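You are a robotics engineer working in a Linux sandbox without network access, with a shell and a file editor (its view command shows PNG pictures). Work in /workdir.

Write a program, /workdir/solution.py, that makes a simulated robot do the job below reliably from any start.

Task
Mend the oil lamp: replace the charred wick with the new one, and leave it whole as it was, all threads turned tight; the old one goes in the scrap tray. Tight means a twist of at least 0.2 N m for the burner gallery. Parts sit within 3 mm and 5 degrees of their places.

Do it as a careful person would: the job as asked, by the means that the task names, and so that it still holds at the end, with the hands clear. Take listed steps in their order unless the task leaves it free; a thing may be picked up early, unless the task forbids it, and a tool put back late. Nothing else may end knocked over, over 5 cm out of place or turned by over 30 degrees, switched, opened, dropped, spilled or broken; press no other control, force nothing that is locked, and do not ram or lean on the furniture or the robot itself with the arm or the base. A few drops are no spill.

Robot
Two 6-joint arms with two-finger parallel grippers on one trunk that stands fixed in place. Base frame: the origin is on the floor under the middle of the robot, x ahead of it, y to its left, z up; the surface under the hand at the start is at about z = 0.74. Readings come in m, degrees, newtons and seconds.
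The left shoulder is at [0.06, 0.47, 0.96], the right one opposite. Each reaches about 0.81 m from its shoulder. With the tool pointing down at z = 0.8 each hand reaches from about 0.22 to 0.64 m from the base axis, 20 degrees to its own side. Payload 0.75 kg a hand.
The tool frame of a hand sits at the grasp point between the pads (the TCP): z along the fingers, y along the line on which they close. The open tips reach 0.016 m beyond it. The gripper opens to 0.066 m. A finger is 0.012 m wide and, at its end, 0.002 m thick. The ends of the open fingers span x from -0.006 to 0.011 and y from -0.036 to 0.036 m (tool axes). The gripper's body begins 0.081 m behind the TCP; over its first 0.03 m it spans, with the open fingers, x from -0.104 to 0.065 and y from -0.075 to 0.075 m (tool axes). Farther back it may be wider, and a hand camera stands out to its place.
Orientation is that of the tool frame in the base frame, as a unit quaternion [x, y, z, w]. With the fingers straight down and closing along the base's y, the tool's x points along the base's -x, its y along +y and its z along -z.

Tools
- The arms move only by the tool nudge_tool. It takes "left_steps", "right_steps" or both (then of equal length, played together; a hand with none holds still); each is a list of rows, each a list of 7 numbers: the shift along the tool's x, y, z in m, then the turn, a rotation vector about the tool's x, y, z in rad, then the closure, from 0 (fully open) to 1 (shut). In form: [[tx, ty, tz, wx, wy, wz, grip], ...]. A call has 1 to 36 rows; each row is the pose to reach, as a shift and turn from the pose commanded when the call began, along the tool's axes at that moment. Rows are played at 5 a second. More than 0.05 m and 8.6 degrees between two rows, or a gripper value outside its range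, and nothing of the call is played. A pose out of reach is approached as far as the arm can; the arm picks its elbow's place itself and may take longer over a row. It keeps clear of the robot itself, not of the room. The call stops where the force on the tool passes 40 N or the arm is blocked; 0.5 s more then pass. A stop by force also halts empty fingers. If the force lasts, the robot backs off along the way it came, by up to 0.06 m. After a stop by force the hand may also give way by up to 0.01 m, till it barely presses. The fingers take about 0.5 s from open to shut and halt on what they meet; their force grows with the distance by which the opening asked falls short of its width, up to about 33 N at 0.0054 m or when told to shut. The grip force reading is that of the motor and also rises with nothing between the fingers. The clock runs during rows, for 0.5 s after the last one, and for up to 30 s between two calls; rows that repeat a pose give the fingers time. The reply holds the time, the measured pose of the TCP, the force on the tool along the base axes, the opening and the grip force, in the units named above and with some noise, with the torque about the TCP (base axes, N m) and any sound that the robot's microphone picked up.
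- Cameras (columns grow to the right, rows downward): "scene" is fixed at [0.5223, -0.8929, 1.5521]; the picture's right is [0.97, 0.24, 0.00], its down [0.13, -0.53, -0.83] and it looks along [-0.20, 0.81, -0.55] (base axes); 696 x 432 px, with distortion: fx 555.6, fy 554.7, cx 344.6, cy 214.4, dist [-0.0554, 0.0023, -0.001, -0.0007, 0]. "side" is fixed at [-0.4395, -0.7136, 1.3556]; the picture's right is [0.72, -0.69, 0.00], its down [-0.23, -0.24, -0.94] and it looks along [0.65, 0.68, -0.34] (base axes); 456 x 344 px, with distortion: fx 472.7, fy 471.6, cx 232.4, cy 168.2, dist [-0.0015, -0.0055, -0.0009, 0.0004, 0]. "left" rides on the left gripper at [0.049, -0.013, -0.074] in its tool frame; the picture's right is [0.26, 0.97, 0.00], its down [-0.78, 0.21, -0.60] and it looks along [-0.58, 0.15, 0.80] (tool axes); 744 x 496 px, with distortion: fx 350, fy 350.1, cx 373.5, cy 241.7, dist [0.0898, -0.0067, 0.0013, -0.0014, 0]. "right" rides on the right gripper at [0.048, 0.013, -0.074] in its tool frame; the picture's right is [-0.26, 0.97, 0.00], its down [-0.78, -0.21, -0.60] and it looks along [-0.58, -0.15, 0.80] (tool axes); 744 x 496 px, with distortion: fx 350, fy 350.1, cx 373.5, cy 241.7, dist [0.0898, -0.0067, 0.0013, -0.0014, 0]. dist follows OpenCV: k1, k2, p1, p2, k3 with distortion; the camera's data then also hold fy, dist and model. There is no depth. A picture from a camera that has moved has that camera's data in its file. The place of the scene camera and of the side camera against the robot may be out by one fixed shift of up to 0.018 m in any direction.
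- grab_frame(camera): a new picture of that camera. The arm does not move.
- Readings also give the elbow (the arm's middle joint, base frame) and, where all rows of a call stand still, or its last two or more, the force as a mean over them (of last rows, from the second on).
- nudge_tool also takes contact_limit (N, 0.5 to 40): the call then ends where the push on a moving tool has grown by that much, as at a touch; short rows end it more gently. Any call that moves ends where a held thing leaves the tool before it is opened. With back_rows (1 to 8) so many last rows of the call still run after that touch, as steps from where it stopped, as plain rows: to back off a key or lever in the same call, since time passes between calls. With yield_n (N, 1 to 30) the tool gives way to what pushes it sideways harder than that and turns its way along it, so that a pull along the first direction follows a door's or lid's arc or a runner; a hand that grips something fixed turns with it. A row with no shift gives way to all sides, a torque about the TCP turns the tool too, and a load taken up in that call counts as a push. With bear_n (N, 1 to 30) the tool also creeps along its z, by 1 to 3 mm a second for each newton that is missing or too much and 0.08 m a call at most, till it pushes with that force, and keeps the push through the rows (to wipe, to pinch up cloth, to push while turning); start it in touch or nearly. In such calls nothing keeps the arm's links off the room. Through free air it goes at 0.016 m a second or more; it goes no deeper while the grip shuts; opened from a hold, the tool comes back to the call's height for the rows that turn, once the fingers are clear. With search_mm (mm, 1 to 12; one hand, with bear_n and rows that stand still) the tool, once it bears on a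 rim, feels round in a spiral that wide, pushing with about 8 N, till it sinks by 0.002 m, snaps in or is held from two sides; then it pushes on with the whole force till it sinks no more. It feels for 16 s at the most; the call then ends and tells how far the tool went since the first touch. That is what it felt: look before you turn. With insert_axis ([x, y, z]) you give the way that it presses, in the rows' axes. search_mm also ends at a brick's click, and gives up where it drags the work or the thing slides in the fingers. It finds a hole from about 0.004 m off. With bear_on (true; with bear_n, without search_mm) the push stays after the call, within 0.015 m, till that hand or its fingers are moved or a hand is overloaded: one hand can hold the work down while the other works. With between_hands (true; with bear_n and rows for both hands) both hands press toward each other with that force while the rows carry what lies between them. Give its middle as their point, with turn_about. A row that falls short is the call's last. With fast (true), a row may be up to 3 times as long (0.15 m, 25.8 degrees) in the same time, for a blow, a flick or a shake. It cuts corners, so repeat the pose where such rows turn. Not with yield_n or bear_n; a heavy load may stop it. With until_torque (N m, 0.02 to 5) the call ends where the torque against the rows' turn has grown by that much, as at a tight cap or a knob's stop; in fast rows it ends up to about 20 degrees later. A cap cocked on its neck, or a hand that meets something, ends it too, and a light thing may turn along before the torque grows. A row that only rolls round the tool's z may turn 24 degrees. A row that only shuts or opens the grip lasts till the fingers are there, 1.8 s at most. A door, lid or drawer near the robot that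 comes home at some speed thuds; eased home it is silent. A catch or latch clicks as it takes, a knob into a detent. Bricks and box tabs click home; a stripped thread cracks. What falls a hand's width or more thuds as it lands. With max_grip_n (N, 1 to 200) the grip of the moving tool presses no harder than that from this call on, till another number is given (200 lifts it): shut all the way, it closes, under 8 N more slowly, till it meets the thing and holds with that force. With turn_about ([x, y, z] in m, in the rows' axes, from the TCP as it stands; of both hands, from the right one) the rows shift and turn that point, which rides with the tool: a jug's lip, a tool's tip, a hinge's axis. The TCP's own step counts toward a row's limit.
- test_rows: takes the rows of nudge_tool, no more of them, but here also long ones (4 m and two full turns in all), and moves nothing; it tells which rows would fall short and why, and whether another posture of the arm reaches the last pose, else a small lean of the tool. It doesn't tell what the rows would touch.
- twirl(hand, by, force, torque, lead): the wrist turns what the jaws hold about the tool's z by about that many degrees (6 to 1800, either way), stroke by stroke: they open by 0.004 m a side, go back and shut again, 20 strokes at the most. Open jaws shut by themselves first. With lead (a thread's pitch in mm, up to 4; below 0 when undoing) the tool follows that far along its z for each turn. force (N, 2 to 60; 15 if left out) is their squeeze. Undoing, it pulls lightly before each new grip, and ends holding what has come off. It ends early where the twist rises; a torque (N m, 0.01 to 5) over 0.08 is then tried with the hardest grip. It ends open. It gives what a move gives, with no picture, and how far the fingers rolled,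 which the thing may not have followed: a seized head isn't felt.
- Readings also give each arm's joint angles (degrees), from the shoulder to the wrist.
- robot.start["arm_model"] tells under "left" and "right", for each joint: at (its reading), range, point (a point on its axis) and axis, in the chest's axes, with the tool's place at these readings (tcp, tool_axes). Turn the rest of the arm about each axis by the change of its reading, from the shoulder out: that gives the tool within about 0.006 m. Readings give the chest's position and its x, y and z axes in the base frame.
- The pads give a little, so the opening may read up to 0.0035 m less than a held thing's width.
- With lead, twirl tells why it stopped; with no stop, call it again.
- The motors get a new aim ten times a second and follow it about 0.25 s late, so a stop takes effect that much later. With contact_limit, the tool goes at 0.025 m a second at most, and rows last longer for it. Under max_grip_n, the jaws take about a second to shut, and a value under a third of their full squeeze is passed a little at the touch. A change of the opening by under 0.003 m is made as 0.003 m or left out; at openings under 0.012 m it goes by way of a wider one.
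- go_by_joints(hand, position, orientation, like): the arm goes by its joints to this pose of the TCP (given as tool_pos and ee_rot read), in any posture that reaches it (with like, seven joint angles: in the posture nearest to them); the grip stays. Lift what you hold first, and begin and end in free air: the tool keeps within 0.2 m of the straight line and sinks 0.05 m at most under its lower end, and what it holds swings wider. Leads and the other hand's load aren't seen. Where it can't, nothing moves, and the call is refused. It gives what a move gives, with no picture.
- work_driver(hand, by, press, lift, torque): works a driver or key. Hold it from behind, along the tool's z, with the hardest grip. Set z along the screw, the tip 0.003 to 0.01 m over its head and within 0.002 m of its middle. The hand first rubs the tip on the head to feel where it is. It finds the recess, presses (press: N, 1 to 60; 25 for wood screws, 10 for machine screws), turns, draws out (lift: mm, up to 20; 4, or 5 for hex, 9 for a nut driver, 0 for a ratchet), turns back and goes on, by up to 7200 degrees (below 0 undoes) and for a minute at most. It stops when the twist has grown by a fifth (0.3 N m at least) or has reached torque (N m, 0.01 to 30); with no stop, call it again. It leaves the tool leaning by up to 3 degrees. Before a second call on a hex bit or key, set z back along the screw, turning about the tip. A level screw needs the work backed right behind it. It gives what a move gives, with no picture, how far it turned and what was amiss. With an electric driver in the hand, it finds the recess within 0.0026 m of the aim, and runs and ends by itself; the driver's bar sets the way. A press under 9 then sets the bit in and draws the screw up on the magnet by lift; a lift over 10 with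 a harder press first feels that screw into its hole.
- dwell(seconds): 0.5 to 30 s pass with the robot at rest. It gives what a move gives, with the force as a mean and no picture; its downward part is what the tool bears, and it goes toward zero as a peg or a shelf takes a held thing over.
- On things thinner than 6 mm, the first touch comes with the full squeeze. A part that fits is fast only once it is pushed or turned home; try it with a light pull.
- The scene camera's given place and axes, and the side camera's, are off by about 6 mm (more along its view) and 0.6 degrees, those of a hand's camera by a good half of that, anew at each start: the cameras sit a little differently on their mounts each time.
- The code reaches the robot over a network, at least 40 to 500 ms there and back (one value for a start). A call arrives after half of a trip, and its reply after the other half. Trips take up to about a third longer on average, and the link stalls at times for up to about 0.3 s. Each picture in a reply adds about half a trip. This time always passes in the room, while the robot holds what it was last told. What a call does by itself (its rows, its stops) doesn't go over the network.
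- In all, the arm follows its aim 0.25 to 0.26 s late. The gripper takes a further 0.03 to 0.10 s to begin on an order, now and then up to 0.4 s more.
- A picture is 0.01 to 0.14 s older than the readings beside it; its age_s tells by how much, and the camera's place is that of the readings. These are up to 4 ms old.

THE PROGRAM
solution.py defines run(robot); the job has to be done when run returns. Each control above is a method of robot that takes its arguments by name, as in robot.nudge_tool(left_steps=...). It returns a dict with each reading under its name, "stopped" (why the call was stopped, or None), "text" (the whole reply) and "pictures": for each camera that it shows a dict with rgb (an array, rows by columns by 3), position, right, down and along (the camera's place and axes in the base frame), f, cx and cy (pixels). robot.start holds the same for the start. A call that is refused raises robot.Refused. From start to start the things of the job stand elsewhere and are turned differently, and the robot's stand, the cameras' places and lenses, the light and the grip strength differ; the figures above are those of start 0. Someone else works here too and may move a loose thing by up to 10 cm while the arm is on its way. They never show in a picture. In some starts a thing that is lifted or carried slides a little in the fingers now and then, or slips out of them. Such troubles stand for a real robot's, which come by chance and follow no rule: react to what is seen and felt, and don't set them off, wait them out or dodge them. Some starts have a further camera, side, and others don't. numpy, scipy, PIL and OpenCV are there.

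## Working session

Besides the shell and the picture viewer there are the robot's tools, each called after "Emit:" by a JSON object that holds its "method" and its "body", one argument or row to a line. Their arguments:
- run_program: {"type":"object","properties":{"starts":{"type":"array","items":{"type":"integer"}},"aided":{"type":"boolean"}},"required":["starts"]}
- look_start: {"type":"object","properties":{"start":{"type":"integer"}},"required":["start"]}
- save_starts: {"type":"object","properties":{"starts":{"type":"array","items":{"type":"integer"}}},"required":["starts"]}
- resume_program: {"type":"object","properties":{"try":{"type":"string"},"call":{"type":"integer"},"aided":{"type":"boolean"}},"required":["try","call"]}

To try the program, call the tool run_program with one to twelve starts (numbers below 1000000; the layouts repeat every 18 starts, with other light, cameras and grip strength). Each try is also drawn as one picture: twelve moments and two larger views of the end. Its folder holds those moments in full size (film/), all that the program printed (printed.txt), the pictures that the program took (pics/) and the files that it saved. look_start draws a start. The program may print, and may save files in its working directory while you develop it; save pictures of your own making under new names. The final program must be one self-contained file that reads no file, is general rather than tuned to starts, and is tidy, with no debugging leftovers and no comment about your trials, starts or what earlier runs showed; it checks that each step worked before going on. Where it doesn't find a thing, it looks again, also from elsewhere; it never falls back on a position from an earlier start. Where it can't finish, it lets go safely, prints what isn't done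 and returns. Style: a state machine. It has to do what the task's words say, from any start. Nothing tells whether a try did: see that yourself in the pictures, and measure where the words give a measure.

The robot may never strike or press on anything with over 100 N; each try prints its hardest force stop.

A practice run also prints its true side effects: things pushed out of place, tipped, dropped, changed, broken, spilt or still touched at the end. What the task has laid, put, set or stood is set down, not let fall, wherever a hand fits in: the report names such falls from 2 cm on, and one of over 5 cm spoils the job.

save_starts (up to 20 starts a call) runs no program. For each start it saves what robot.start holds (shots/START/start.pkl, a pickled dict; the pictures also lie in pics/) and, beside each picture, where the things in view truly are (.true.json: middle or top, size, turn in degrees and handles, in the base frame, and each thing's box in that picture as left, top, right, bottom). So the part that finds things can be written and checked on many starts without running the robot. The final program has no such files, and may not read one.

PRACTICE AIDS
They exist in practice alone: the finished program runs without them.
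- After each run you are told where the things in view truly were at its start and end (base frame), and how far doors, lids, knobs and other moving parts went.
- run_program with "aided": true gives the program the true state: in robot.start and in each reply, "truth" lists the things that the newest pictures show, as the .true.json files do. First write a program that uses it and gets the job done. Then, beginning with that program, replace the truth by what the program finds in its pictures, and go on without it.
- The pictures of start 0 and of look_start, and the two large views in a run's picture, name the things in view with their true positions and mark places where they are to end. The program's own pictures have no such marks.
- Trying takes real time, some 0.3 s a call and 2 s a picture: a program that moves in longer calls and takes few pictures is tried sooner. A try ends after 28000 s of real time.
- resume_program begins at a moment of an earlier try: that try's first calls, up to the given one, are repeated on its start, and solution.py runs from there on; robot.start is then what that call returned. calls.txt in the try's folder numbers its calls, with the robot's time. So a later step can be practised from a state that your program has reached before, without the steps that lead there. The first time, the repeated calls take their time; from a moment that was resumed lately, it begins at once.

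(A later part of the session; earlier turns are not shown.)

```bash
cd /workdir && cat src/d_bench.py src/c_arm.py
```

```text
# ---------------------------------------------------------------- the bench

class Thing:
    """Something on the bench. It rests on another thing or is held by a hand, and moves with that."""

    def __init__(self, name, shape=None, bulk=()):
        self.name, self.shape = name, shape
        self.bulk = np.array(bulk, float).reshape(-1, 2) * MM      # upright cylinders round it: radius, height
        self.on, self.offset = None, None

    @property
    def pose(self):
        return self.offset if self.on is None else self.on.pose @ self.offset

    def put(self, on, pose):
        self.on, self.offset = on, on.pose.inv() @ pose


class Part(Thing):
    """A part of the lamp. Lengths are given in mm.

    seat: the height of its foot in the lamp; entry: where its foot is when its narrowest fit begins;
    grip: the height over its foot at which the pads take it; width: the opening that they then read."""
    PAD = np.array([2.0, 0, 8.0]) * MM      # the middle of the pads in the tool frame

    def __init__(self, name, shape, seat, entry, grip, width):
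        super().__init__(name, shape, [shape.radius / MM, shape.height / MM])
        self.seat, self.entry, self.grip, self.width = seat * MM, entry * MM, grip * MM, width * MM

    def held(self, lean):
        """Its pose in the tool frame when it is taken with the fingers leaning by that much."""
        axes = tool_down(0, lean)
        return Pose(UP * self.grip - axes @ (self.PAD * [self.shape is not GALLERY, 1, 1]), axes).inv()


class Bench:
    """What is known of the board and the things on it, and one Kalman filter for the places of the mat and
    the lamp (its first five states) and the errors of both arms."""
    GOOD_FIT = 0.45

    def __init__(self, hands):
        self.hands = hands
        self.mat = Thing("mat")
        self.lamp = Thing("lamp", LAMP, [(57, 64), (52, 82), (23, 95), (11, 128)])
        self.tray = Thing("scrap tray", bulk=[(62, 18)])
        self.old_wick = Part("charred wick", WICK, seat=92, entry=128, grip=25, width=27.4)
        self.new_wick = Part("new wick", WICK, seat=92, entry=128, grip=25, width=27.4)
        self.tube = Part("wick tube", TUBE, seat=95, entry=132, grip=18, width=33.4)
        self.spreader = Part("flame spreader", SPREADER, seat=114, entry=128, grip=29, width=30.3)
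        self.gallery = Part("burner gallery", GALLERY, seat=87, entry=113, grip=12, width=55.5)
        self.chimney = Part("chimney", CHIMNEY, seat=104, entry=120, grip=110, width=38)
        self.burner = [self.tube, self.spreader, self.gallery, self.chimney]
        self.parts = [self.old_wick, self.new_wick] + self.burner
        for part in [self.old_wick] + self.burner:
            part.on, part.offset = self.lamp, Pose(UP * part.seat)
        self.state = np.zeros(5 + 18 * len(hands))
        self.cov = np.diag(np.r_[0.03, 0.15, 3 * DEG, 0.03, 0.03, np.tile(Hand.ERROR_SPREAD, len(hands))] ** 2)

    def known(self, without=()):
        return [thing for thing in [self.lamp, self.tray] + self.parts if thing.offset is not None
                and thing not in without]

    def stack(self):
        """The parts that sit in the lamp, from the bottom up."""
        return [part for part in self.parts if part.on is self.lamp]

    def load(self, hand):
        return next((part for part in self.parts if part.on is hand), None)

    # ----- seeing

    def hidden_by(self, things):
        """A test for which points these things hide from an eye."""
        solids = [(thing.shape, thing.pose.inv()) for thing in things if thing.shape]

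        def hidden(points, eye):
            return np.any([np.zeros(len(points), bool)]
                          + [shape.hides(into.apply(points), into.apply(eye)) for shape, into in solids], 0)
        return hidden

    def adopt(self, state):
        self.state = state.copy()
        self.mat.offset = Pose(np.r_[state[:2], MAT_Z], rot(UP * state[2]))
        self.lamp.offset = Pose(np.r_[state[3:5], MAT_Z])
        for hand, error in zip(self.hands, self.state[5:].reshape(-1, 18)):
            hand.error = error

    def centre_mat(self, pictures):
        """Place the mat along its length by its colour, since a single picture may show neither of its ends."""
        mat = find_mat(pictures)
        if mat and abs(mat.p[1] - self.state[1]) > 15 * MM:
            self.adopt(np.r_[self.state[0], mat.p[1], self.state[2:]])

    def doubt_lamp(self, spread):
        self.cov[[3, 4], [3, 4]] += spread ** 2

    def calibrate(self, hand, pictures, rough=False, prior=None):
        """Correct the filter by the edges of the mat and the lamp in these pictures, all at once.

        Tells whether the edges are where they should be; if not, nothing changes."""
        before, size = (self.state, hand.local), len(self.state)
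        mean, cov = prior or (self.state, self.cov)
        own, extra = 5 + 18 * self.hands.index(hand) + np.arange(18), 6 * len(pictures)
        prior_info = block_diag(np.linalg.inv(cov), np.diag(np.tile(Hand.LOCAL_SPREAD, len(pictures)) ** -2.0))
        change, maps = np.r_[self.state - mean, np.zeros(extra)], np.zeros((len(pictures), 11, size + extra))
        maps[:, 6:, :5] = np.eye(5)
        for k, picture in enumerate(pictures):
            maps[k][:6, np.r_[own, size + 6 * k + np.arange(6)]] = hand.camera_jacobian(picture.q)
        coarse = list(np.repeat([40, 28, 20, 14, 10, 7, 5], 2)) if rough else []
        for stage, spread in enumerate(coarse + [7, 4, 2, 1, 1]):
            matches, wide = [], stage < len(coarse)
            for picture, hand.local, into in zip(pictures, change[size:].reshape(-1, 6), maps):
                hand.place(picture)
                jacobian, *rest = match_site(picture, self.mat.pose, self.lamp.pose,
                                             self.hidden_by(self.known([self.lamp])), spread, wide)
                matches.append((jacobian @ into, *rest))
            jacobian, offset, weight, is_mat = map(np.concatenate, zip(*matches))
            step, info = robust_step(jacobian, offset, weight, change, prior_info, spread * (1 if wide else 0.5))
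            change = change + step
            self.adopt(mean + change[:size])
        agree = (weight > 0) & (abs(offset) < 1)
        self.last = [(np.sum(agree & kind), np.sum(kind)) for kind in (is_mat, ~is_mat)], change @ prior_info @ change, change
        agreed = (all(np.sum(agree & kind) >= 0.3 * np.sum(kind) - 12 for kind in (is_mat, ~is_mat))
                  and change @ prior_info @ change < 100 + extra * 3)
        if agreed:
            self.cov, hand.local = np.linalg.inv(info)[:size, :size], change[-6:]
            self.cov[own, own] += Hand.ERROR_DRIFT ** 2
        else:
            self.adopt(before[0])
            hand.local = before[1]
        hand.place(pictures[-1])
        return agreed

    def look(self, hand):
        """Take a picture and find the hand's true pose by it. A lamp that has been moved is found again."""
        picture = hand.snapshot()
        picture.fitted = self.calibrate(hand, [picture])
        if not picture.fitted:
            state, cov = self.state, self.cov.copy()
            lamp = find_lamp(picture, self.mat.pose) or self.lamp.pose
            self.adopt(np.r_[state[:3], lamp.p[:2], state[5:]])
            self.doubt_lamp(20 * MM)
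            picture.fitted = self.calibrate(hand, [picture], rough=True)
            if not picture.fitted:
                self.adopt(state)
                self.cov = cov
        return picture

    def fit(self, part, picture, guess, slack, tilt):
        return fit_part(picture, part.shape, guess, np.array(slack) * MM, tilt * DEG, self.hidden_by(self.known([part])))

    def measure(self, part, picture, slack, tilt=0.2):
        """Correct a part's pose by the picture; tells whether it is seen about where it should be."""
        pose, quality = self.fit(part, picture, part.pose, slack, tilt)
        if quality >= self.GOOD_FIT:
            part.put(part.on, pose)
        return quality >= self.GOOD_FIT

    def measure_held(self, part, picture):
        """Correct a held part's pose by the picture. It has mostly kept its place, but may have slid or swung."""
        pose, quality = self.fit(part, picture, part.pose, (0.7, 0.7, 1.5), 0.5)
        fits = [(pose, quality + 0.05), self.fit(part, picture, part.pose, (2, 2, 3), 2)]
        if max(quality for _, quality in fits) < 0.62:
            pads, across = part.on.pose.apply(Part.PAD), part.on.pose.R[:, 1]
            fits += [self.fit(part, picture, part.pose.turned_about(pads, across * swing * DEG), (3, 3, 5), 2.5)
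                     for swing in (0, -3, 3, -7, 7, -12, 12, -18, 18)]
        pose, quality = max(fits, key=lambda fit: fit[1])
        if quality >= self.GOOD_FIT:
            part.put(part.on, pose)
        return quality >= self.GOOD_FIT

    def spot(self, thing, picture):
        """Look for the tray or a part anywhere on the board; tells whether it is found."""
        if thing is self.tray:
            pose = find_tray(picture)
        else:
            others = [other for other in self.known([thing, self.tray]) if other.on not in self.hands]

            def free(foot):
                return on_mat(self.mat.pose, foot) and all(
                    apart(foot, other.pose.p) > other.bulk[0, 0] + 0.5 * thing.shape.radius for other in others)
            fits = [self.fit(thing, picture, Pose(foot), (2, 2, 0.3), 0.2)
                    for foot in ring_places(picture, thing.shape, MAT_Z, free)]
            pose, quality = max(fits, key=lambda fit: fit[1], default=(None, 0))
            pose = pose if quality >= self.GOOD_FIT else None
        if pose:
            thing.put(self.mat, pose)
        return pose is not None

    def tray_surrounds(self, foot, picture):
        """Whether the picture shows the tray's red floor all round this place, as far as it shows it."""
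        points = foot + circle_edges(30 * MM, 0, 3 * MM).at
        points = points[picture.shows(points) & ~self.hidden_by(self.known())(points, picture.pose.p)]
        return np.sum(~like_tray(sample(picture.rgb, picture.project(points)))) <= 0.2 * len(points)

    # ----- keeping clear

    def clearance(self, poses, gap, load=None, without=()):
        """The least room that the gripper, and the part that it holds, has at these poses of the tool."""
        hull = gripper_hull(gap)
        if load:
            radius, height = load.bulk[0]
            hull = np.vstack([hull] + [load.offset.apply(circle_edges(radius, z, 10 * MM).at) for z in (0, height / 2)])
        points = np.vstack([pose.apply(hull) for pose in poses])
        height = points[:, 2] - MAT_Z
        behind_board = MAT_HALF[0] + 25 * MM + 0.35 * height - self.mat.pose.inv().apply(points)[:, 0]
        room = [np.maximum(behind_board, height - BACKDROP_HEIGHT), np.maximum(*(points[:, [0, 2]] - STAND_CORNER).T)]
        for thing in self.known(without):
            if thing.on not in self.hands:
                foot = thing.pose.p
                room += [np.maximum(apart(points, foot) - radius, points[:, 2] - foot[2] - top)
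                         for radius, top in thing.bulk]
        return np.min(room)

    def stance(self, hand, part, held, foot, lift):
        """The best pose of the tool that has the part, so held, upright at this place, or None."""
        without = [part] + [thing for thing in self.known() if apart(foot, thing.pose.p) < 15 * MM]
        options = []
        for turn in np.array([0, 15, -15, 30, -30, 45, -45, 60, -60, 80, -80]) * DEG:
            pose = Pose(foot, rot(UP * (hand.azimuth(foot) + turn))) @ held.inv()
            room = self.clearance([pose], min(part.width + 18 * MM, Hand.OPENING), without=without)
            if room > 6 * MM:
                options.append((min(room, 22 * MM) - abs(turn) * 8 * MM, pose))
        best = [pose for _, pose in sorted(options, key=lambda option: -option[0])][:4]
        return next((pose for pose in best if hand.reaches(pose, 40 * DEG) and hand.reaches(pose.raised(lift), 34 * DEG)), None)

    def route(self, hand, goal):
        """Waypoints that take the hand up, across and down to the goal, no higher than is safe; or None."""
        start, gap, load = hand.pose, hand.gap, self.load(hand)
        lifts = np.arange(0, 0.27, 0.015)
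        ends = [[pose for pose in map(end.raised, lifts) if self.clearance([pose], gap, load) > 12 * MM
                 and hand.reaches(pose, 15 * DEG)] for end in (start, goal)]
        for up, over in sorted(((a, b) for a in ends[0] for b in ends[1]), key=lambda ab: ab[0].p[2] + ab[1].p[2]):
            way = [up.plus(over.minus(up) * share) for share in np.linspace(0, 1, 16)[1:-1]]
            if self.clearance(way[::4], gap, load) > 15 * MM and self.clearance(way, gap, load) > 15 * MM:
                return [up, over, goal]
        return None


# ---------------------------------------------------------------- arms

class Chain:
    """An arm's kinematics as its motors see it; angles in radians."""

    def __init__(self, start, name):
        model, chest = start["arm_model"][name], np.array(start["chest position"])
        self.used = [i for i, axis in enumerate(model["axis"]) if np.linalg.norm(axis) > 0.5]
        self.rest = np.radians(model["at"])[self.used]
        self.limits = np.radians(model["range"])[self.used]
        self.axes = unit(np.array(model["axis"])[self.used])
        self.points = np.array(model["point"])[self.used] + chest
        self.tool = Pose(model["tcp"] + chest, Rotation.from_matrix(np.array(model["tool_axes"]).T).as_matrix())
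        self.shoulder = self.points[1]

    def forward(self, q):
        """The tool's pose and the Jacobian at the TCP."""
        link, axes, points = Pose(), [], []
        for axis, point, angle in zip(self.axes, self.points, q - self.rest):
            axes.append(link.R @ axis)
            points.append(link.apply(point))
            turn = rot(axis * angle)
            link = link @ Pose(point - turn @ point, turn)
        tool = link @ self.tool
        return tool, np.c_[np.cross(axes, tool.p - np.array(points)), axes].T

    def inverse(self, pose, q):
        """The joint angles next to q that give the pose, or None."""
        scale = np.repeat([1.0, 0.2], 3)
        for _ in range(30):
            tool, jacobian = self.forward(q)
            error, jacobian = pose.minus(tool) * scale, jacobian * scale[:, None]
            if np.linalg.norm(error) < 2e-6:
                return q
            step = jacobian.T @ np.linalg.solve(jacobian @ jacobian.T + 2e-6 * np.eye(6), error)
            q = np.clip(q + step * min(1, 0.3 / abs(step).max()), *self.limits.T)
        return None


class Hand:
    """One arm with its gripper and camera. Its poses are the true ones, not those that the motors read.

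    The error of the reading (joint zeros, the place of the arm's base, the camera's mount) is learnt from
    the pictures, and the joints' friction from every free move."""
    ERROR_SPREAD = np.r_[np.array([0.7, 0.7, 0.7, 2.5, 3, 3.5]) * DEG, np.array([3, 3, 15]) * MM,
                         np.array([0.6, 0.6, 0.3]) * DEG, [0.4 * MM] * 3, [0.2 * DEG] * 3]
    ERROR_DRIFT = np.r_[[0.01 * DEG] * 6, [0.05 * MM] * 3, [0.005 * DEG] * 3, np.zeros(6)]
    LOCAL_SPREAD = np.repeat([0.3 * MM, 0.05 * DEG], 3)              # what that leaves unexplained at any one pose
    STIFFNESS = np.array([45.0, 265.0, 227.0, 78.0, 37.0, 16.0])     # N m per rad
    FRICTION = np.array([0.15, 0.9, 0.4, 0.12, 0.2, 0.12]) * DEG     # lag of a joint behind its command
    SHOWN_FRICTION = np.array([0.2, 0.8, 0.8, 0.1, 0.1, 0.04])       # N m
    OPENING = 66 * MM

    def __init__(self, robot, name):
        self.robot, self.name = robot, name
        self.chain = Chain(robot.start, name)
        self.q = self.chain.rest.copy()
        self.command, self.q_command = self.chain.tool, self.q.copy()
        self.reply = robot.start
        self.closure = 0.0
        self.error, self.local = np.zeros(18), np.zeros(6)
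        self.lag_middle, self.lag_half = np.zeros(6), self.FRICTION.copy()
        self.first_reach = apart(self.command.p, self.chain.shoulder)
        data = robot.start["pictures"][name]
        self.gain = white_balance(data["rgb"])
        self.stated_mount = self.chain.tool.inv() @ stated_pose(data)
        self.mount, self.mount_quality = fit_mount(Picture(data, self.gain), self.stated_mount, self.gap)

    # ----- where the hand truly is

    def base(self, error):
        return Pose(error[6:9]).shifted(self.chain.shoulder) @ Pose(R=rot(error[9:12])) @ Pose(-self.chain.shoulder)

    def tool_at(self, q, error, local):
        return (self.base(error) @ self.chain.forward(q + error[:6])[0]).plus(local)

    def camera_jacobian(self, q):
        """How the camera's pose changes with the arm's 18 errors and the 6 local ones."""
        poses = [self.tool_at(q, e[:18], e[18:]) @ self.mount.plus(e[12:18])
                 for e in np.r_[self.error, self.local] + 1e-6 * np.eye(25, 24)]
        return np.stack([pose.minus(poses[-1]) for pose in poses[:-1]], 1) / 1e-6

    @property
    def pose(self):
        return self.tool_at(self.q, self.error, self.local)

    @property
    def gap(self):
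        return self.reply[self.name + "_finger_gap"]

    @property
    def wrench(self):
        force = self.reply.get(self.name + "_mean force", self.reply[self.name + "_ft_force"])
        return np.r_[force, self.reply[self.name + "_ft_torque"]]

    @property
    def heading(self):
        return bearing(-self.pose.R[:, 0])

    @property
    def roll(self):
        """How far the wrist is turned from its middle, anticlockwise seen from above."""
        return self.q[5] * self.roll_sense

    @property
    def roll_sense(self):
        return np.sign(self.chain.forward(self.q)[1][5, 5])

    def azimuth(self, place):
        return bearing(place - self.chain.shoulder)

    def joints_for(self, pose, near=None):
        near = self.q if near is None else near
        q = self.chain.inverse(self.base(self.error).inv() @ pose.plus(-self.local), near + self.error[:6])
        return None if q is None else q - self.error[:6]

    def reaches(self, pose, bend=22 * DEG):
        """Whether the pose can be held with the elbow still bent by that much and no joint at its end."""
        q = self.joints_for(pose, self.chain.rest)
        return (q is not None and q[2] > bend and abs(q[3]) < 80 * DEG
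                and np.all((q > self.chain.limits[:, 0] + 4 * DEG) & (q < self.chain.limits[:, 1] - 4 * DEG)))

    def read(self, reply):
        """Take the joint angles from a reply, sharpened by its finer reading of the TCP's place."""
        self.reply = reply
        q = np.radians(reply[self.name + "_joint angles"])[self.chain.used]
        tool, jacobian = self.chain.forward(q)
        J = jacobian[:3]
        self.q = q + J.T @ np.linalg.solve(J @ J.T + 0.01 * np.eye(3), reply[self.name + "_tool_pos"] - tool.p)

    def snapshot(self):
        data = self.robot.grab_frame(camera=self.name)["pictures"][self.name]
        q = self.chain.inverse(stated_pose(data) @ self.stated_mount.inv(), self.q)
        self.q = self.q if q is None else q
        picture = Picture(data, self.gain)
        if self.mount_quality < 0.8 and self.closure == 0:
            self.mount, self.mount_quality = max((self.mount, self.mount_quality),
                                                 fit_mount(picture, self.stated_mount, self.gap), key=lambda f: f[1])
        picture.q = self.q
        picture.mask_fingers(self.mount.plus(self.error[12:18]), self.gap)
        self.place(picture)
        return picture

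    def place(self, picture):
        picture.tool = self.tool_at(picture.q, self.error, self.local)
        picture.pose = picture.tool @ self.mount.plus(self.error[12:18])

    # ----- motion

    def play(self, commands, **options):
        """Send commanded joint angles, one set a row; tells whether all were played."""
        while commands:
            batch, commands = commands[:36], commands[36:]
            poses = [self.chain.forward(q)[0] for q in batch]
            steps = [self.command.inv() @ pose for pose in poses]
            rows = [[*map(float, step.p), *map(float, rotvec(step.R)), float(self.closure)] for step in steps]
            self.read(self.robot.nudge_tool(**{self.name + "_steps": rows}, **options))
            self.command, self.q_command = poses[-1], batch[-1]
            if self.reply["stopped"]:
                self.resync()
                return False
        return True

    def resync(self):
        """After a stop the robot commands the pose that it has got to."""
        self.q_command = self.q + self.friction(self.q)[0]
        self.command = self.chain.forward(self.q_command)[0]

    def friction(self, q):
        """The middle and the half width of the band by which each joint lags behind its command."""
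        reach = apart(self.chain.forward(q)[0].p, self.chain.shoulder) - self.first_reach
        shoulder = np.eye(6)[1] * DEG
        return self.lag_middle - 4.75 * reach * shoulder, self.lag_half + 1.75 * reach * shoulder

    def follow(self, poses, push=0.0, hold=3, learn=True):
        """Go through the poses, a row each, leading every joint by its friction; push is a force to bear down with."""
        targets = [self.q]
        for pose in poses:
            targets.append(self.joints_for(pose, targets[-1]))
            if targets[-1] is None or abs(targets[-1] - targets[-2]).max() > 40 * DEG:
                raise Trouble("a pose is out of the %s arm's reach" % self.name)
        moving = abs(np.array(targets) - self.q).max(0) > 0.02 * DEG
        middle, half = self.friction(self.q)
        side = np.clip((self.q_command - self.q - middle) / half, -1, 1) * moving
        commands, run = [self.q_command], np.zeros(6)
        for before, q in zip(targets, targets[1:]):
            step = (q - before) * moving
            run = np.where(run * step < 0, step, run + step)
            side = np.clip(side + step / (0.04 * DEG), -1, 1)
            middle, half = self.friction(q)
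            torque = -push * self.chain.forward(q)[1][2]
            lead = middle + half * np.clip(side + 4 * torque / self.SHOWN_FRICTION, -1, 1) + torque / self.STIFFNESS
            commands += self.between(commands[-1], q + lead)
        if not self.play(commands[1:] + commands[-1:] * hold):
            raise Trouble("the %s arm was stopped: %s" % (self.name, self.reply["stopped"]))
        if learn and not push:
            miss = np.clip(targets[-1] - self.q, -0.8 * DEG, 0.8 * DEG) * (abs(run) > 0.1 * DEG)
            self.lag_middle = self.lag_middle + 0.45 * miss
            self.lag_half = np.clip(self.lag_half + 0.2 * miss * np.sign(run), 0.6 * self.FRICTION, 1.6 * self.FRICTION)

    def between(self, start, end):
        """The commands that lead from start to end without too long a row."""
        step = self.chain.forward(end)[0].minus(self.chain.forward(start)[0])
        count = int(max(np.linalg.norm(step[:3]) / 0.044, np.linalg.norm(step[3:]) / (8.2 * DEG))) + 1
        return list(np.linspace(start, end, count + 1)[1:])

    def move(self, *goals, speed=0.12, **options):
        """Go straight from goal to goal, starting and ending each leg gently."""
        poses, start = [], self.pose
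        for goal in goals:
            step = goal.minus(start)
            rows = max(np.linalg.norm(step[:3]) / (0.2 * speed), np.linalg.norm(step[3:]) / (7 * DEG))
            shares = np.linspace(0, 1, int(1.15 * rows) + 2)[1:]
            poses += [start.plus(step * (s - 0.08 * np.sin(2 * np.pi * s))) for s in shares]
            start = goal
        self.follow(poses, **options)

    def settle(self, goal, point=(0, 0, 0), within=0.4 * MM, tries=6):
        """Correct small misses until a point that rides with the tool is where it should be.

        What is right already is left alone, since every joint that moves comes to rest a little at random."""
        axes = rot(UP * self.azimuth(goal.p))
        for _ in range(tries):
            pose = self.pose
            place, turn = pose.apply(np.array(point)), goal.minus(pose)[3:]
            miss = (goal.apply(np.array(point)) - place) @ axes
            wrong = abs(miss) > [within, within, 1.5 * MM]
            askew = np.linalg.norm(turn[:2]) > 0.6 * DEG
            if not wrong.any() and not askew:
                return
            wrong[[0, 2]] = wrong[0] or wrong[2]
            self.follow([pose.turned_about(place, turn * askew).shifted(axes @ (miss * wrong))])

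    def lower(self, goal, stride):
        """Go down to the goal in short strides; tells whether something held the hand up."""
        start, learnt, usual = self.pose, (self.lag_middle, self.lag_half), 3 * MM
        step = goal.minus(start)
        for share in np.linspace(0, 1, int(abs(step[2]) / stride) + 2)[1:]:
            aim = start.plus(step * share)
            self.move(aim, speed=0.025, learn=stride > 5 * MM)
            lag = self.pose.p[2] - aim.p[2]
            if lag > usual + 4 * MM or self.wrench[2] > 6.5:
                self.lag_middle, self.lag_half = learnt
                return True
            usual = np.clip(lag, 0, usual)
        return False

    def relax(self):
        """Stop pressing on whatever the hand touches."""
        self.follow([self.pose], hold=1, learn=False)

    def twist(self, angle, **options):
        """Turn the last joint alone, anticlockwise seen from above; tells whether it went all the way."""
        end = self.q_command + np.eye(6)[5] * angle * self.roll_sense
        return self.play(list(np.linspace(self.q_command, end, int(abs(angle) / (8.2 * DEG)) + 2)[1:]), **options)

    def shut(self):
        self.closure = 1.0
        self.play([self.q_command] * 5)

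    def open(self, gap=OPENING):
        self.closure = float(np.clip(1 - gap / self.OPENING, 0, 1))
        self.play([self.q_command] * 3)
```

```bash
cd /workdir && cat src/b_vision.py
```

```text
# ---------------------------------------------------------------- pictures

def sample(image, uv):
    flat = uv.reshape(-1, 2).astype(np.float32)
    padded = np.resize(flat, (len(flat) // 1024 + 1, 1024, 2))
    values = cv2.remap(image, padded, None, cv2.INTER_LINEAR, borderMode=cv2.BORDER_REPLICATE)
    return values.reshape((-1,) + image.shape[2:])[:len(flat)].reshape(uv.shape[:-1] + image.shape[2:])


def warmth(rgb):
    """High on brass and wood, below zero on the blue mat."""
    return (rgb[..., 0] - rgb[..., 2]) / (rgb.sum(-1) + 30)


def redness(rgb):
    return (rgb[..., 0] - 2 * rgb[..., 1] + rgb[..., 2]) / (rgb.sum(-1) + 30)


def like_brass(rgb):
    return (warmth(rgb) > 0.13) & (redness(rgb) < 0.33 * warmth(rgb))


def like_mat(rgb):
    return (warmth(rgb) < -0.035) & (rgb.sum(-1) > 130) & (rgb.sum(-1) < 420)


def like_tray(rgb):
    return (redness(rgb) > 0.09) & (redness(rgb) > 0.6 * warmth(rgb))


def white_balance(rgb):
    """The gain of each colour that makes the picture's palest parts a neutral light grey."""
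    pixels = rgb.reshape(-1, 3).astype(np.float32)
    return 200 / np.median(pixels[pixels.min(1) >= np.percentile(pixels.min(1), 88)], 0)


def edge_field(rgb, blur=0):
    """Each pixel's edge as a vector at twice its angle, of length near 1 for any clear edge."""
    soft = np.sqrt(rgb + 5)
    soft = cv2.GaussianBlur(soft, (0, 0), blur) if blur else soft
    gx, gy = cv2.Sobel(soft, cv2.CV_32F, 1, 0) / 8, cv2.Sobel(soft, cv2.CV_32F, 0, 1) / 8
    size = np.sqrt((gx * gx + gy * gy).sum(2))
    knee = 0.15 / (1 + blur)
    return np.stack([(gx * gx - gy * gy).sum(2), 2 * (gx * gy).sum(2)], -1) / (size * (size + knee) + 1e-6)[..., None]


def stated_pose(data):
    axes = np.array([data["right"], data["down"], data["along"]]).T
    return Pose(data["position"], Rotation.from_matrix(axes).as_matrix())


class Picture:
    """One picture of a hand's camera. Its pose and the tool's are set by the hand that took it."""

    def __init__(self, data, gain):
        self.rgb = cv2.GaussianBlur((data["rgb"] * gain).astype(np.float32), (0, 0), 0.6)
        self.focal = np.array([data["f"], data.get("fy", data["f"])])
        self.centre = np.array([data["cx"], data["cy"]])
        self.dist = np.array(data.get("dist", np.zeros(5)), float)
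        self.size = np.array(self.rgb.shape[1::-1])
        self.pose = self.tool = self.q = None
        self.gap = 0.0
        self.fitted = False
        self.fields = {}
        self.fingers = np.zeros(self.rgb.shape[:2], np.float32)

    def project(self, points, camera=None):
        camera = camera or self.pose
        local = (points - camera.p) @ camera.R
        depth = np.maximum(local[..., 2], 1e-3)
        x, y = local[..., 0] / depth, local[..., 1] / depth
        k1, k2, p1, p2, k3 = self.dist
        r2 = np.minimum(x * x + y * y, 3.0)
        grow = 1 + r2 * (k1 + r2 * (k2 + r2 * k3))
        uv = np.stack([x * grow + 2 * p1 * x * y + p2 * (r2 + 2 * x * x),
                       y * grow + 2 * p2 * x * y + p1 * (r2 + 2 * y * y)], -1)
        return np.clip(uv, -20, 20) * self.focal + self.centre

    def rays(self, uv):
        K = np.array([[self.focal[0], 0, self.centre[0]], [0, self.focal[1], self.centre[1]], [0, 0, 1]])
        xy = cv2.undistortPoints(np.array(uv, float).reshape(-1, 1, 2), K, self.dist).reshape(-1, 2)
        return np.c_[xy, np.ones(len(xy))] @ self.pose.R.T

    def on_level(self, uv, z):
        rays = self.rays(uv)
        return self.pose.p + rays * ((z - self.pose.p[2]) / np.minimum(rays[:, 2], -1e-3))[:, None]

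    def inside(self, uv):
        return np.all((uv > 3) & (uv < self.size - 4), -1)

    def mask_fingers(self, mount, gap):
        self.gap = gap
        mask = np.zeros(self.fingers.shape, np.uint8)
        for side in (-1, 1):
            corners = finger_corners(gap, side, 68 * MM)
            rim = np.vstack([np.linspace(a, b, 12) for a, b in zip(corners, np.roll(corners, -1, 0))])
            cv2.fillConvexPoly(mask, cv2.convexHull(self.project(rim, mount).astype(np.int32)), 1)
        self.fingers = cv2.dilate(mask, np.ones((9, 9))).astype(np.float32)

    def shows(self, points):
        """Which points lie in the picture and are not behind a finger."""
        uv = self.project(points)
        between = abs((points - self.tool.p) @ self.tool.R[:, 1]) < self.gap / 2 - 0.3 * MM
        return self.inside(uv) & (between | (sample(self.fingers, uv) < 0.5))

    def top_view(self, z, cell):
        """The picture laid onto a level of the work area: the cells' places, colours, and which are in view."""
        x, y = np.arange(0.1, 0.7, cell), np.arange(-0.45, 0.65, cell)
        places = lattice(x, y, [z]).reshape(len(x), len(y), 3)
        uv = self.project(places)
        return places, sample(self.rgb, uv), self.inside(uv) & (sample(self.fingers, uv) < 0.5)

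    def frame(self, edges, camera=None):
        """The edges' pixels and outward normals."""
        uv = self.project(edges.at, camera)
        along = self.project(edges.at + 1e-4 * edges.along, camera) - uv
        normal = unit(np.c_[along[:, 1], -along[:, 0]])
        outward = np.sum(normal * (self.project(edges.at + 1e-4 * edges.out, camera) - uv), 1)
        return uv, np.where(outward[:, None] < 0, -normal, normal)

    def snap(self, uv, normal, spread, kind):
        """How far along each normal the likeliest edge of this kind lies, and whether there is one."""
        reach = np.ceil(1.5 * spread + 0.5) + 2
        steps = np.arange(-reach, reach + 0.1, 0.5)
        colours = sample(self.rgb, uv[:, None] + normal[:, None] * steps[:, None])
        inner, outer, steps = colours[:, :-8], colours[:, 8:], steps[4:-4]
        slope = np.linalg.norm(colours[:, 5:-3] - colours[:, 3:-5], axis=2)
        fit = np.clip(slope / (1.2 if kind == "any" else 2.5) - 1, 0, 1)
        if kind == "warm":
            fit *= np.clip((warmth(inner) - warmth(outer)) / 0.12 - 0.5, 0, 1) * ~like_tray(inner)
        elif kind == "dark":
            fit *= (inner.mean(2) < 75) & (outer.mean(2) > inner.mean(2) + 6)
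        peak = np.zeros(slope.shape, bool)
        peak[:, 1:-1] = (slope[:, 1:-1] >= slope[:, :-2]) & (slope[:, 1:-1] > slope[:, 2:])
        score = fit * peak * np.sqrt(slope) * np.exp(-0.5 * (steps / spread) ** 2)
        rows, best = np.arange(len(uv)), np.clip(score.argmax(1), 1, len(steps) - 2)
        a, b, c = slope[rows, best - 1], slope[rows, best], slope[rows, best + 1]
        offset = steps[best] + np.clip(0.25 * (a - c) / np.minimum(a - 2 * b + c, -1e-6), -0.5, 0.5)
        return offset, score[rows, best] > 0.3

    def support(self, uv, normal, blur=0):
        """From 1 where the picture has an edge across the normal to -1 where it has one along it."""
        if blur not in self.fields:
            self.fields[blur] = edge_field(self.rgb, blur)
        field = sample(self.fields[blur], uv)
        return field[..., 0] * (normal[..., 0] ** 2 - normal[..., 1] ** 2) + field[..., 1] * 2 * normal.prod(-1)

    @cached_property
    def warm_edges(self):
        """All pixels where brass or wood borders on the mat, with their normals."""
        smooth = cv2.GaussianBlur(warmth(self.rgb), (0, 0), 0.8)
        gx, gy = cv2.Sobel(smooth, cv2.CV_32F, 1, 0), cv2.Sobel(smooth, cv2.CV_32F, 0, 1)
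        v, u = np.nonzero(cv2.Canny((gx * 1250).astype(np.int16), (gy * 1250).astype(np.int16), 150, 300,
                                    L2gradient=True) * (self.fingers == 0))
        uv, normal = np.c_[u, v].astype(float), -unit(np.c_[gx[v, u], gy[v, u]])
        inner, outer = sample(self.rgb, uv - 1.5 * normal), sample(self.rgb, uv + 4 * normal)
        keep = (like_mat(outer) & (warmth(inner) > warmth(outer) + 0.13) & (warmth(inner) > 0.06)
                & (redness(inner) < 0.33 * warmth(inner)))
        return uv[keep], normal[keep]


def pose_jacobian(picture, points, normal, pivot, camera=None):
    """Pixels along the normals per shift of the points and per turn about the pivot."""
    uv = picture.project(points, camera)
    shift = np.stack([np.sum((picture.project(points + d, camera) - uv) * normal, 1) for d in np.eye(3) * 1e-5], 1)
    return np.c_[shift, np.cross(points - pivot, shift)] / 1e-5


def robust_step(jacobian, offset, weight, state, prior_info, scale):
    """One reweighted Gauss-Newton step on a state with a zero-mean prior; gives the step and the information."""
    step = np.zeros(len(state))
    for _ in range(3):
        w = weight / (1 + ((offset - jacobian @ step) / scale) ** 2)
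        info = jacobian.T @ (jacobian * w[:, None]) + prior_info
        step = np.linalg.solve(info, jacobian.T @ (w * offset) - prior_info @ state)
    return step, info


def fit_mount(picture, mount, gap):
    """The camera's true place on the hand, from the outline of the fingers."""
    edges = finger_edges(gap, 12 * MM)
    uv, normal = picture.frame(edges, mount)
    grid = np.arange(-12, 12.1, 0.75) * MM
    shifts = lattice(grid, grid, grid)
    moved = picture.project(edges.at[::2] - shifts[:, None], mount)
    light = np.log(picture.rgb.mean(2) + 10)
    contrast = sample(light, moved + 3 * normal[::2]) - sample(light, moved - 3 * normal[::2])
    state = np.r_[shifts[np.clip(contrast, -0.4, 0.4).sum(1).argmax()], np.zeros(3)]
    prior = np.diag(np.repeat([5 * MM, 0.3 * DEG], 3) ** -2.0)
    edges = finger_edges(gap, 30 * MM)
    for spread in (5, 3, 2, 1, 1):
        camera = mount.plus(state)
        uv, normal = picture.frame(edges, camera)
        offset, found = picture.snap(uv, normal, spread, "dark")
        jacobian = -pose_jacobian(picture, edges.at, normal, camera.p, camera)
        state += robust_step(jacobian, offset, found * 1.0, state, prior, 0.4 * spread)[0]
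    return mount.plus(state), np.mean(found & (abs(offset) < 0.8))


def match_site(picture, mat, lamp, hidden, spread, rough):
    """Match the edges of the mat and the lamp to those of the picture, at most about spread pixels away.

    Gives, for each match: the pixels that it moves for a change of the camera's pose (6 numbers), the mat's
    (x, y, turn) and the lamp's (x, y); the pixels that it is off; its weight; and whether it is the mat's."""
    eye = picture.pose.p - lamp.p
    outline = LAMP.edges(eye, 1.5 * MM)
    beside = outline.at + 1.5 * MM * unit(outline.out) - eye
    against_mat = ~LAMP.hides(eye - beside * eye[2] / np.minimum(beside[:, 2:], -MM), eye)
    outline = outline[against_mat & (apart(outline.at, 0) > 42 * MM)].placed(lamp)
    border = mat_edges(4 * MM).placed(mat)
    edges = Edges.join([outline, border[~LAMP.hides(border.at - lamp.p, eye)]])
    keep = picture.shows(edges.at) & ~hidden(edges.at, picture.pose.p)
    edges, is_mat = edges[keep], (np.arange(len(edges)) >= len(outline))[keep]
    uv, normal = picture.frame(edges)
    moves = pose_jacobian(picture, edges.at, normal, picture.pose.p)
    of_mat = np.c_[moves[:, :2], np.cross(edges.at - mat.p, moves[:, :3])[:, 2]]
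    jacobian = np.c_[-moves, of_mat * is_mat[:, None], moves[:, :2] * ~is_mat[:, None]]
    if rough and len(uv) and len(picture.warm_edges[0]):
        seen, seen_normal = picture.warm_edges
        stretch = 3 * spread + 10
        distance, k = cKDTree(np.c_[uv, stretch * normal]).query(np.c_[seen, stretch * seen_normal])
        weight = 0.5 / spread ** 2 / (1 + (distance / (spread + 3)) ** 2) ** 2
        return jacobian[k], np.sum((seen - uv[k]) * normal[k], 1), weight, is_mat[k]
    offset, found = picture.snap(uv, normal, spread, "warm")
    return jacobian, offset, found * np.where(is_mat, 1.0, 0.5), is_mat


def visible_edges(picture, shape, pose, hidden, step):
    edges = shape.edges(pose.inv().apply(picture.pose.p), step).placed(pose)
    return edges[picture.shows(edges.at) & ~hidden(edges.at, picture.pose.p)]


def fit_part(picture, shape, guess, slack, tilt, hidden):
    """Fit a part's pose to its edges; slack (along the base axes) and tilt tell how far off the guess may be.

    Gives the pose and the share of its edge points that the picture bears out."""
    top = Pose(UP * shape.rims[0, 1])
    start, state = guess @ top, np.zeros(6)
    spreads = np.r_[slack, tilt, tilt, 1e-4]
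    pixel = np.linalg.norm(start.p - picture.pose.p) / picture.focal[0]
    units = np.repeat([pixel, 2 * pixel / shape.height], 3)

    def edges_at(state, step):
        return visible_edges(picture, shape, start.plus(state) @ top.inv(), hidden, step * pixel)

    def scan(state, reach, blur):
        """The best state on a grid round this one; with no turn in the grid, by the part's upper end alone."""
        edges, centre = edges_at(state, 7), start.p + state[:3]
        edges = edges if reach[3] else edges[edges.at[:, 2] > centre[2] - 45 * MM]
        if len(edges) < 12:
            return state
        counts = np.minimum(np.round(reach / (units * (1 + blur))), 12)
        steps = lattice(*(np.arange(-n, n + 1) / max(n, 1) for n in counts)) * reach
        moved = edges.at + steps[:, None, :3] + np.cross(steps[:, None, 3:], edges.at - centre)
        score = picture.support(picture.project(moved), picture.frame(edges)[1], blur).mean(1)
        return state + steps[np.argmax(score - 0.006 * np.sum(((state + steps) / spreads) ** 2, 1))]

    shifts, turns = 2.5 * spreads * [1, 1, 1, 0, 0, 0], 2.5 * spreads * [0, 0, 0, 1, 1, 0]
    state = scan(scan(state, shifts, 1.2), np.minimum(shifts, 3 * units), 0)
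    state = scan(state, turns, 0.6)
    for spread in (3, 2, 1.5, 1, 1):
        edges = edges_at(state, 3)
        if len(edges) < 20:
            return guess, 0.0
        uv, normal = picture.frame(edges)
        offset, found = picture.snap(uv, normal, spread, "any")
        jacobian = pose_jacobian(picture, edges.at, normal, start.p + state[:3])
        state = state + robust_step(jacobian, offset, found * 1.0, state, np.diag(spreads ** -2.0), 0.4 * spread)[0]
    agree = found & (abs(offset) < 0.9) & (picture.support(uv + normal * offset[:, None], normal) > 0.25)
    return start.plus(state) @ top.inv(), float(agree.mean())


def correlate(image, kernel):
    return cv2.filter2D(image.astype(np.float32), -1, kernel.astype(np.float32), borderType=cv2.BORDER_CONSTANT)


def polar_kernel(radius, cell):
    """The radius and the angle of each cell in a square round the origin."""
    side = np.arange(-np.ceil(radius / cell), np.ceil(radius / cell) + 1) * cell
    return np.hypot(side, side[:, None]), np.arctan2(side[:, None], side)


def find_mat(pictures):
    """Roughly where the mat lies: the place of its outline that holds most of its colour and least of the table's."""
    cell, blue, white = 4 * MM, False, False
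    for picture in pictures:
        places, colours, seen = picture.top_view(MAT_Z, cell)
        blue, white = blue | seen & like_mat(colours), white | seen & (colours.min(-1) > 150)
    score = correlate(blue - 0.5 * white, np.ones(np.round(2 * MAT_HALF / cell).astype(int))) * cell ** 2
    return Pose(places[score > score.max() - 1e-4].mean(0)) if score.max() > 0.02 else None


def on_mat(mat, places, margin=0.0):
    return np.all(abs(mat.inv().apply(places)[..., :2]) < MAT_HALF - margin, -1)


def find_lamp(picture, mat):
    """Roughly where the lamp stands: a brass disc of its size on the mat."""
    cell = 3 * MM
    places, colours, seen = picture.top_view(MAT_Z + 45 * MM, cell)
    radius, _ = polar_kernel(85 * MM, cell)
    disc, ring = radius < 48 * MM, (radius > 66 * MM) & (radius < 85 * MM)
    brass = correlate(seen & like_brass(colours), disc / disc.sum())
    score = (brass + 0.6 * correlate(seen & like_mat(colours), ring / ring.sum())) * (brass > 0.5) * on_mat(mat, places)
    return Pose(places.reshape(-1, 3)[score.argmax()] - UP * 45 * MM) if score.max() > 0.85 else None


def find_tray(picture):
    """The middle of the red tray, if enough of it is in view to tell."""
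    places, colours, seen = picture.top_view(MAT_Z + 14 * MM, 2 * MM)
    red = cv2.morphologyEx((seen & like_tray(colours)).astype(np.uint8), cv2.MORPH_OPEN, np.ones((3, 3)))
    for outline in sorted(cv2.findContours(red, cv2.RETR_EXTERNAL, cv2.CHAIN_APPROX_NONE)[0], key=len)[::-1]:
        (col, row), sides, _ = cv2.minAreaRect(outline)
        if np.all(abs(np.sort(sides) * 2 * MM - TRAY_SIZE) < 13 * MM):
            return Pose(places[int(round(row)), int(round(col))] - UP * 14 * MM)
    return None


def ring_places(picture, shape, foot_z, allowed, count=4):
    """The allowed places where the picture best shows the rims of such a part, standing upright."""
    cell, score = 1 * MM, 0
    radius, angle = polar_kernel(shape.radius + 3 * MM, cell)
    for height in np.unique(shape.rims[:, 1]):
        places, colours, seen = picture.top_view(foot_z + height, cell)
        field = edge_field(colours, 0.8) * seen[..., None]
        ring = sum(np.exp(-0.5 * ((radius - r) / cell) ** 2) for r, h in shape.rims if h == height)
        ring /= ring.sum() * (1 if height == shape.rims[0, 1] else 2)
        score += correlate(field[..., 0], ring * np.cos(2 * angle)) + correlate(field[..., 1], ring * np.sin(2 * angle))
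    peaks = (score == cv2.dilate(score, np.ones((15, 15)))) & (score > 0.1)
    feet, score = places[peaks] * [1, 1, 0] + UP * foot_z, score[peaks]
    return [foot for foot in feet[np.argsort(-score)] if allowed(foot)][:count]
```

```bash
cd /workdir && cat dev/hook.py dev/lg dev/lib.py dev/sub.py; ls dev runs; ls runs/016_start2
```

```text
# ---- dev only
import pickle as _pk, time as _tm, traceback as _tb
np.set_printoptions(precision=2, suppress=True, linewidth=200, floatmode='fixed')
SNAPS=[]; SPY=None; JOB=None; TAG=['']
class Spy:
    def __init__(s,r): s.r=r; s.start=r.start; s.Refused=r.Refused; s.n=0; s.t=0; s.log=[]; s.truth={}; s.fresh=set(); s.note(r.start)
    def note(s,rep):
        if rep.get('pictures'): s.fresh=set()
        for t in rep.get('truth',[]): s.truth[t['name']]=t; s.fresh.add(t['name'])
        s.t=rep.get('time',s.t)
    def __getattr__(s,k):
        def f(**kw):
            rep=getattr(s.r,k)(**kw); s.n+=1; s.note(rep); s.log.append((k,kw,{a:b for a,b in rep.items() if a!='pictures'}))
            extra=[l for l in rep['text'].split('\n') if not l.startswith(('time','left','right','chest','taken'))]
            if extra or rep['stopped']: P('[%s]'%k,rep['stopped'],extra)
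            return rep
        return f
LOG=open('log.txt','w')
def P(*a): print('%3d %5.0f'%(SPY.n,SPY.t),*a,file=LOG,flush=True)
def wrap(cls,name,after):
    f=getattr(cls,name)
    def g(self,*a,**k):
        r=f(self,*a,**k); after(self,r,*a,**k); return r
    setattr(cls,name,g)
def state_wrap(name):
    f=getattr(Job,name)
    def g(self):
        TAG[0]=name+' '+(self.part.name if self.part and name!='choose' else ''); P('==',TAG[0],self.hand.name,'lean %.0f'%(self.lean/DEG),'->',self.goal and self.goal.name)
        try: return f(self)
        except Exception as e:
            P('!!',repr(e))
            if SPY.truth:
                SPY.grab_frame(camera='scene'); P('  WHERE',[(k,*(np.array(t['centre'])*1e3).round().astype(int).tolist(),t.get('tilt')) for k,t in SPY.truth.items() if k in SPY.fresh and 'centre' in t and k not in('leaflet','parts board')])
            raise
    setattr(Job,name,g)
for _s in State: state_wrap(_s.name.lower())
def _cal(b,ok,hand,pics,rough=False,prior=None):
    c,su,s=b.last; pic=pics[-1]; L=SPY.truth.get('oil lamp')
    P('   cal','ok ' if ok else 'BAD','mat %d/%d lamp %d/%d'%(*c[0],*c[1]),'sur %.0f'%su,'dlamp',s[3:5]*1e3,'local',s[-6:-3]*1e3,'lamp-mat',b.mat.pose.inv().apply(b.lamp.pose.p)[:2]*1e3,'n',len(pics),'err',hand.error[:6]/DEG if len(pics)>1 else '')
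    SNAPS.append(dict(n=SPY.n,tag=TAG[0],hand=hand.name,gain=hand.gain,pose=(pic.pose.p,pic.pose.R),tool=(pic.tool.p,pic.tool.R),gap=pic.gap,ok=ok,
      things={t.name:(t.pose.p,t.pose.R,t.on and t.on.name) for t in b.known()+[b.mat]},truth={k:SPY.truth[k] for k in SPY.fresh}))
wrap(Bench,'calibrate',_cal)
TN={'chimney':'lamp chimney','lamp':'oil lamp'}
def true_foot(name):
    t=SPY.truth.get(TN.get(name,name))
    return None if t is None or TN.get(name,name) not in SPY.fresh else np.r_[t['centre'][:2],t['foot_top_z'][0]]
def _fit(b,r,part,pic,guess,slack,tilt):
    pose,q=r; tf=true_foot(part.name); L=SPY.truth.get('oil lamp'); extra=''
    if tf is not None and L: extra='err %s tilt %s'%((pose.p-b.lamp.pose.p-tf+np.r_[L['centre'][:2],MAT_Z])*1e3,SPY.truth[TN.get(part.name,part.name)]['tilt'])
    rel=pic.tool.inv()@pose
    P('   fit',part.name,'q %.2f'%q,'d',(pose.p-guess.p)*1e3,'axis',pose.R[:2,2]/DEG,'rel lamp',(pose.p-b.lamp.pose.p)*1e3,('in tool %s'%(rel.p*1e3)) if part.on in b.hands else '',extra)
wrap(Bench,'fit',_fit)
def _follow(h,r,poses,push=0.0,**k):
    e=h.pose.minus(poses[-1]); P('      go z %.1f'%((h.pose.p[2]-MAT_Z)*1e3),'off',(e[:3]@rot(UP*h.azimuth(h.pose.p)))*1e3,'%.2f'%(np.linalg.norm(e[3:5])/DEG),'W',h.wrench,'gap %.1f'%(h.gap*1e3),'push' if push else '')
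wrap(Hand,'follow',_follow)
wrap(Hand,'twist',lambda h,r,a,**k:P('      twist %.0f roll %.1f'%(a/DEG,h.roll/DEG),'z %.1f'%((h.pose.p[2]-MAT_Z)*1e3),'W',h.wrench,'gap %.1f'%(h.gap*1e3),k or '',r))
wrap(Hand,'shut',lambda h,r:P('      shut gap %.1f'%(h.gap*1e3),'grip',h.reply[h.name+'_finger_force'],'W',h.wrench))
wrap(Hand,'lower',lambda h,r,g,s:P('     lower ->',r))
wrap(Bench,'spot',lambda b,r,t,p:P('   spot',t.name,r,r and t.pose.p*1e3))
def _look(b,r,hand,rough=False):
    if SPY.truth: P('       truth',[(k.split()[-1],*(np.array(SPY.truth[k]['centre'])*1e3).round().astype(int).tolist(),int(SPY.truth[k]['yaw'])) for k in ('oil lamp','burner gallery') if k in SPY.fresh])
wrap(Bench,'look',_look)
def run(robot):
    global SPY,JOB
    SPY=Spy(robot)
    try: JOB=Job(SPY); JOB.run()
    except Exception: P(_tb.format_exc()); raise
    finally: _pk.dump((SNAPS,SPY.log,{k:v for k,v in robot.start.items() if k!='pictures'}),open('log.pkl','wb')); print('calls',SPY.n,'time',SPY.t,'cpu %.0f'%_tm.process_time())
#!/bin/bash
# lg RUN [from to] : compact log
f=$(ls -d /workdir/runs/$1*)/log.txt
grep -v truth $f | awk -v a=${2:-0} -v b=${3:-99999} '($1+0>=a && $1+0<=b) || $1 !~ /^[0-9]+$/' | sed 's/  */ /g; s/\[ /[/g' | cut -c1-${W:-170}
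"""offline helpers"""
import pickle,json,glob,numpy as np,cv2,os,sys,time
exec(''.join(open(f).read() for f in sorted(glob.glob('/workdir/src/*.py'))))
np.set_printoptions(precision=2,suppress=True,linewidth=200,floatmode='fixed',sign=' ')
def rundir(r): return glob.glob('/workdir/runs/%s*'%r)[0]
def pic_data(r,n,cam=None):
    d=rundir(r); calls=[int(l.split()[0]) for l in open(d+'/calls.txt') if 'grab_frame' in l]
    fs=sorted((f for f in glob.glob(d+'/pics/*.png') if not os.path.basename(f).startswith('000')),key=lambda f:int(os.path.basename(f).split('_')[0]))
    b=fs[calls.index(n)][:-4]; d=json.load(open(b+'.json')); d['rgb']=cv2.imread(b+'.png')[...,::-1].copy(); return d
def load(r): return pickle.load(open(rundir(r)+'/log.pkl','rb'))
def snap_pic(r,s):
    p=Picture(pic_data(r,s['n'],s['hand']),s['gain']); p.pose=Pose(*s['pose']); p.tool=Pose(*s['tool']); p.mask_fingers(p.tool.inv()@p.pose,s['gap']); return p
def sheet(T,cols=5,name='m'):
    while len(T)%cols: T.append(T[0]*0)
    cv2.imwrite('/workdir/pics/%s.jpg'%name,np.vstack([np.hstack(T[i:i+cols]) for i in range(0,len(T),cols)])[...,::-1],[1,90])
none=lambda p,e:np.zeros(len(p),bool)
def tile(p,pts,tag,size=320,dots=True,pad=12):
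    uv=p.project(pts); uv=uv[p.inside(uv)]; c=(uv.min(0)+uv.max(0))/2; half=int(np.ptp(uv,axis=0).max()/2+pad); k=size/2/half
    M=np.array([[-k,0,size/2+k*c[0]],[0,-k,size/2+k*c[1]]]); im=cv2.warpAffine((255*np.clip(p.rgb/255,0,1)**0.8).astype(np.uint8),M,(size,size),flags=cv2.INTER_CUBIC)
    if dots:
        for u,v in uv@M[:,:2].T+M[:,2]: cv2.circle(im,(int(u*16),int(v*16)),12,(255,0,255),-1,cv2.LINE_AA,4)
    cv2.putText(im,tag,(3,14),0,0.5,(255,255,0)); return im
def plot(series,title='',w=560,h=340,xl=None,yl=None):
    """series: list of (x,y,rgb)"""
    im=np.full((h,w,3),255,np.uint8); X=np.concatenate([np.ravel(s[0]) for s in series]); Y=np.concatenate([np.ravel(s[1]) for s in series])
    xl=xl or (X.min(),X.max()+1e-9); yl=yl or (Y.min(),Y.max()+1e-9)
    fx=lambda x:int(40+(x-xl[0])/(xl[1]-xl[0])*(w-50)); fy=lambda y:int(h-20-(y-yl[0])/(yl[1]-yl[0])*(h-40))
    def ticks(a,b):
        s=10**np.floor(np.log10((b-a)/4)); s*=next(m for m in (1,2,5,10) if (b-a)/s/m<=8); return np.arange(np.ceil(a/s),np.floor(b/s)+1)*s
    for t in ticks(*xl): cv2.line(im,(fx(t),20),(fx(t),h-20),(220,)*3); cv2.putText(im,'%g'%round(t,4),(fx(t)-12,h-5),0,0.4,(0,0,0))
    for t in ticks(*yl): cv2.line(im,(40,fy(t)),(w-10,fy(t)),(220,)*3); cv2.putText(im,'%g'%round(t,4),(2,fy(t)+4),0,0.4,(0,0,0))
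    for x,y,c in series:
        for a,b in zip(np.ravel(x),np.ravel(y)): cv2.circle(im,(fx(a),fy(b)),2,c,-1)
    cv2.putText(im,title,(44,14),0,0.5,(0,0,0)); return im
A,B,C,D,E=['/workdir/src/'+f for f in ('a_geom.py','b_vision.py','c_arm.py','d_bench.py','e_job.py')]; H='/workdir/dev/hook.py'
def sub(p,a,b):
    s=open(p).read(); assert s.count(a)==1,(p,a,s.count(a)); open(p,'w').write(s.replace(a,b))
dev:
base.py
crops.py
e1.py
e2.py
e3.py
e4.py
e5.py
fit_finger.py
fit_lamp.py
fitparts.py
hook.py
lags.py
lg
lib.py
mont.py
plan.py
plan2.py
poses.pkl
poses2.pkl
poses3.pkl
rect.py
shots.py
show.py
sub.py
vis.py

runs:
002_start0
003_start0
004_start0
004_start4
004_start8
005_start0
005_start8
006_start0
007_start0
008_start0
008_start18
009_start0
009_start18
010_start18
011_start0
012_start0
013_start0
014_start0
015_start1
015_start2
015_start3
015_start4
015_start5
015_start6
016_start1
016_start14
016_start2
016_start4
016_start5
016_start6
016_start7
016_start8
calls.txt
film
film.png
log.pkl
log.txt
pics
printed.txt
solution.py
```

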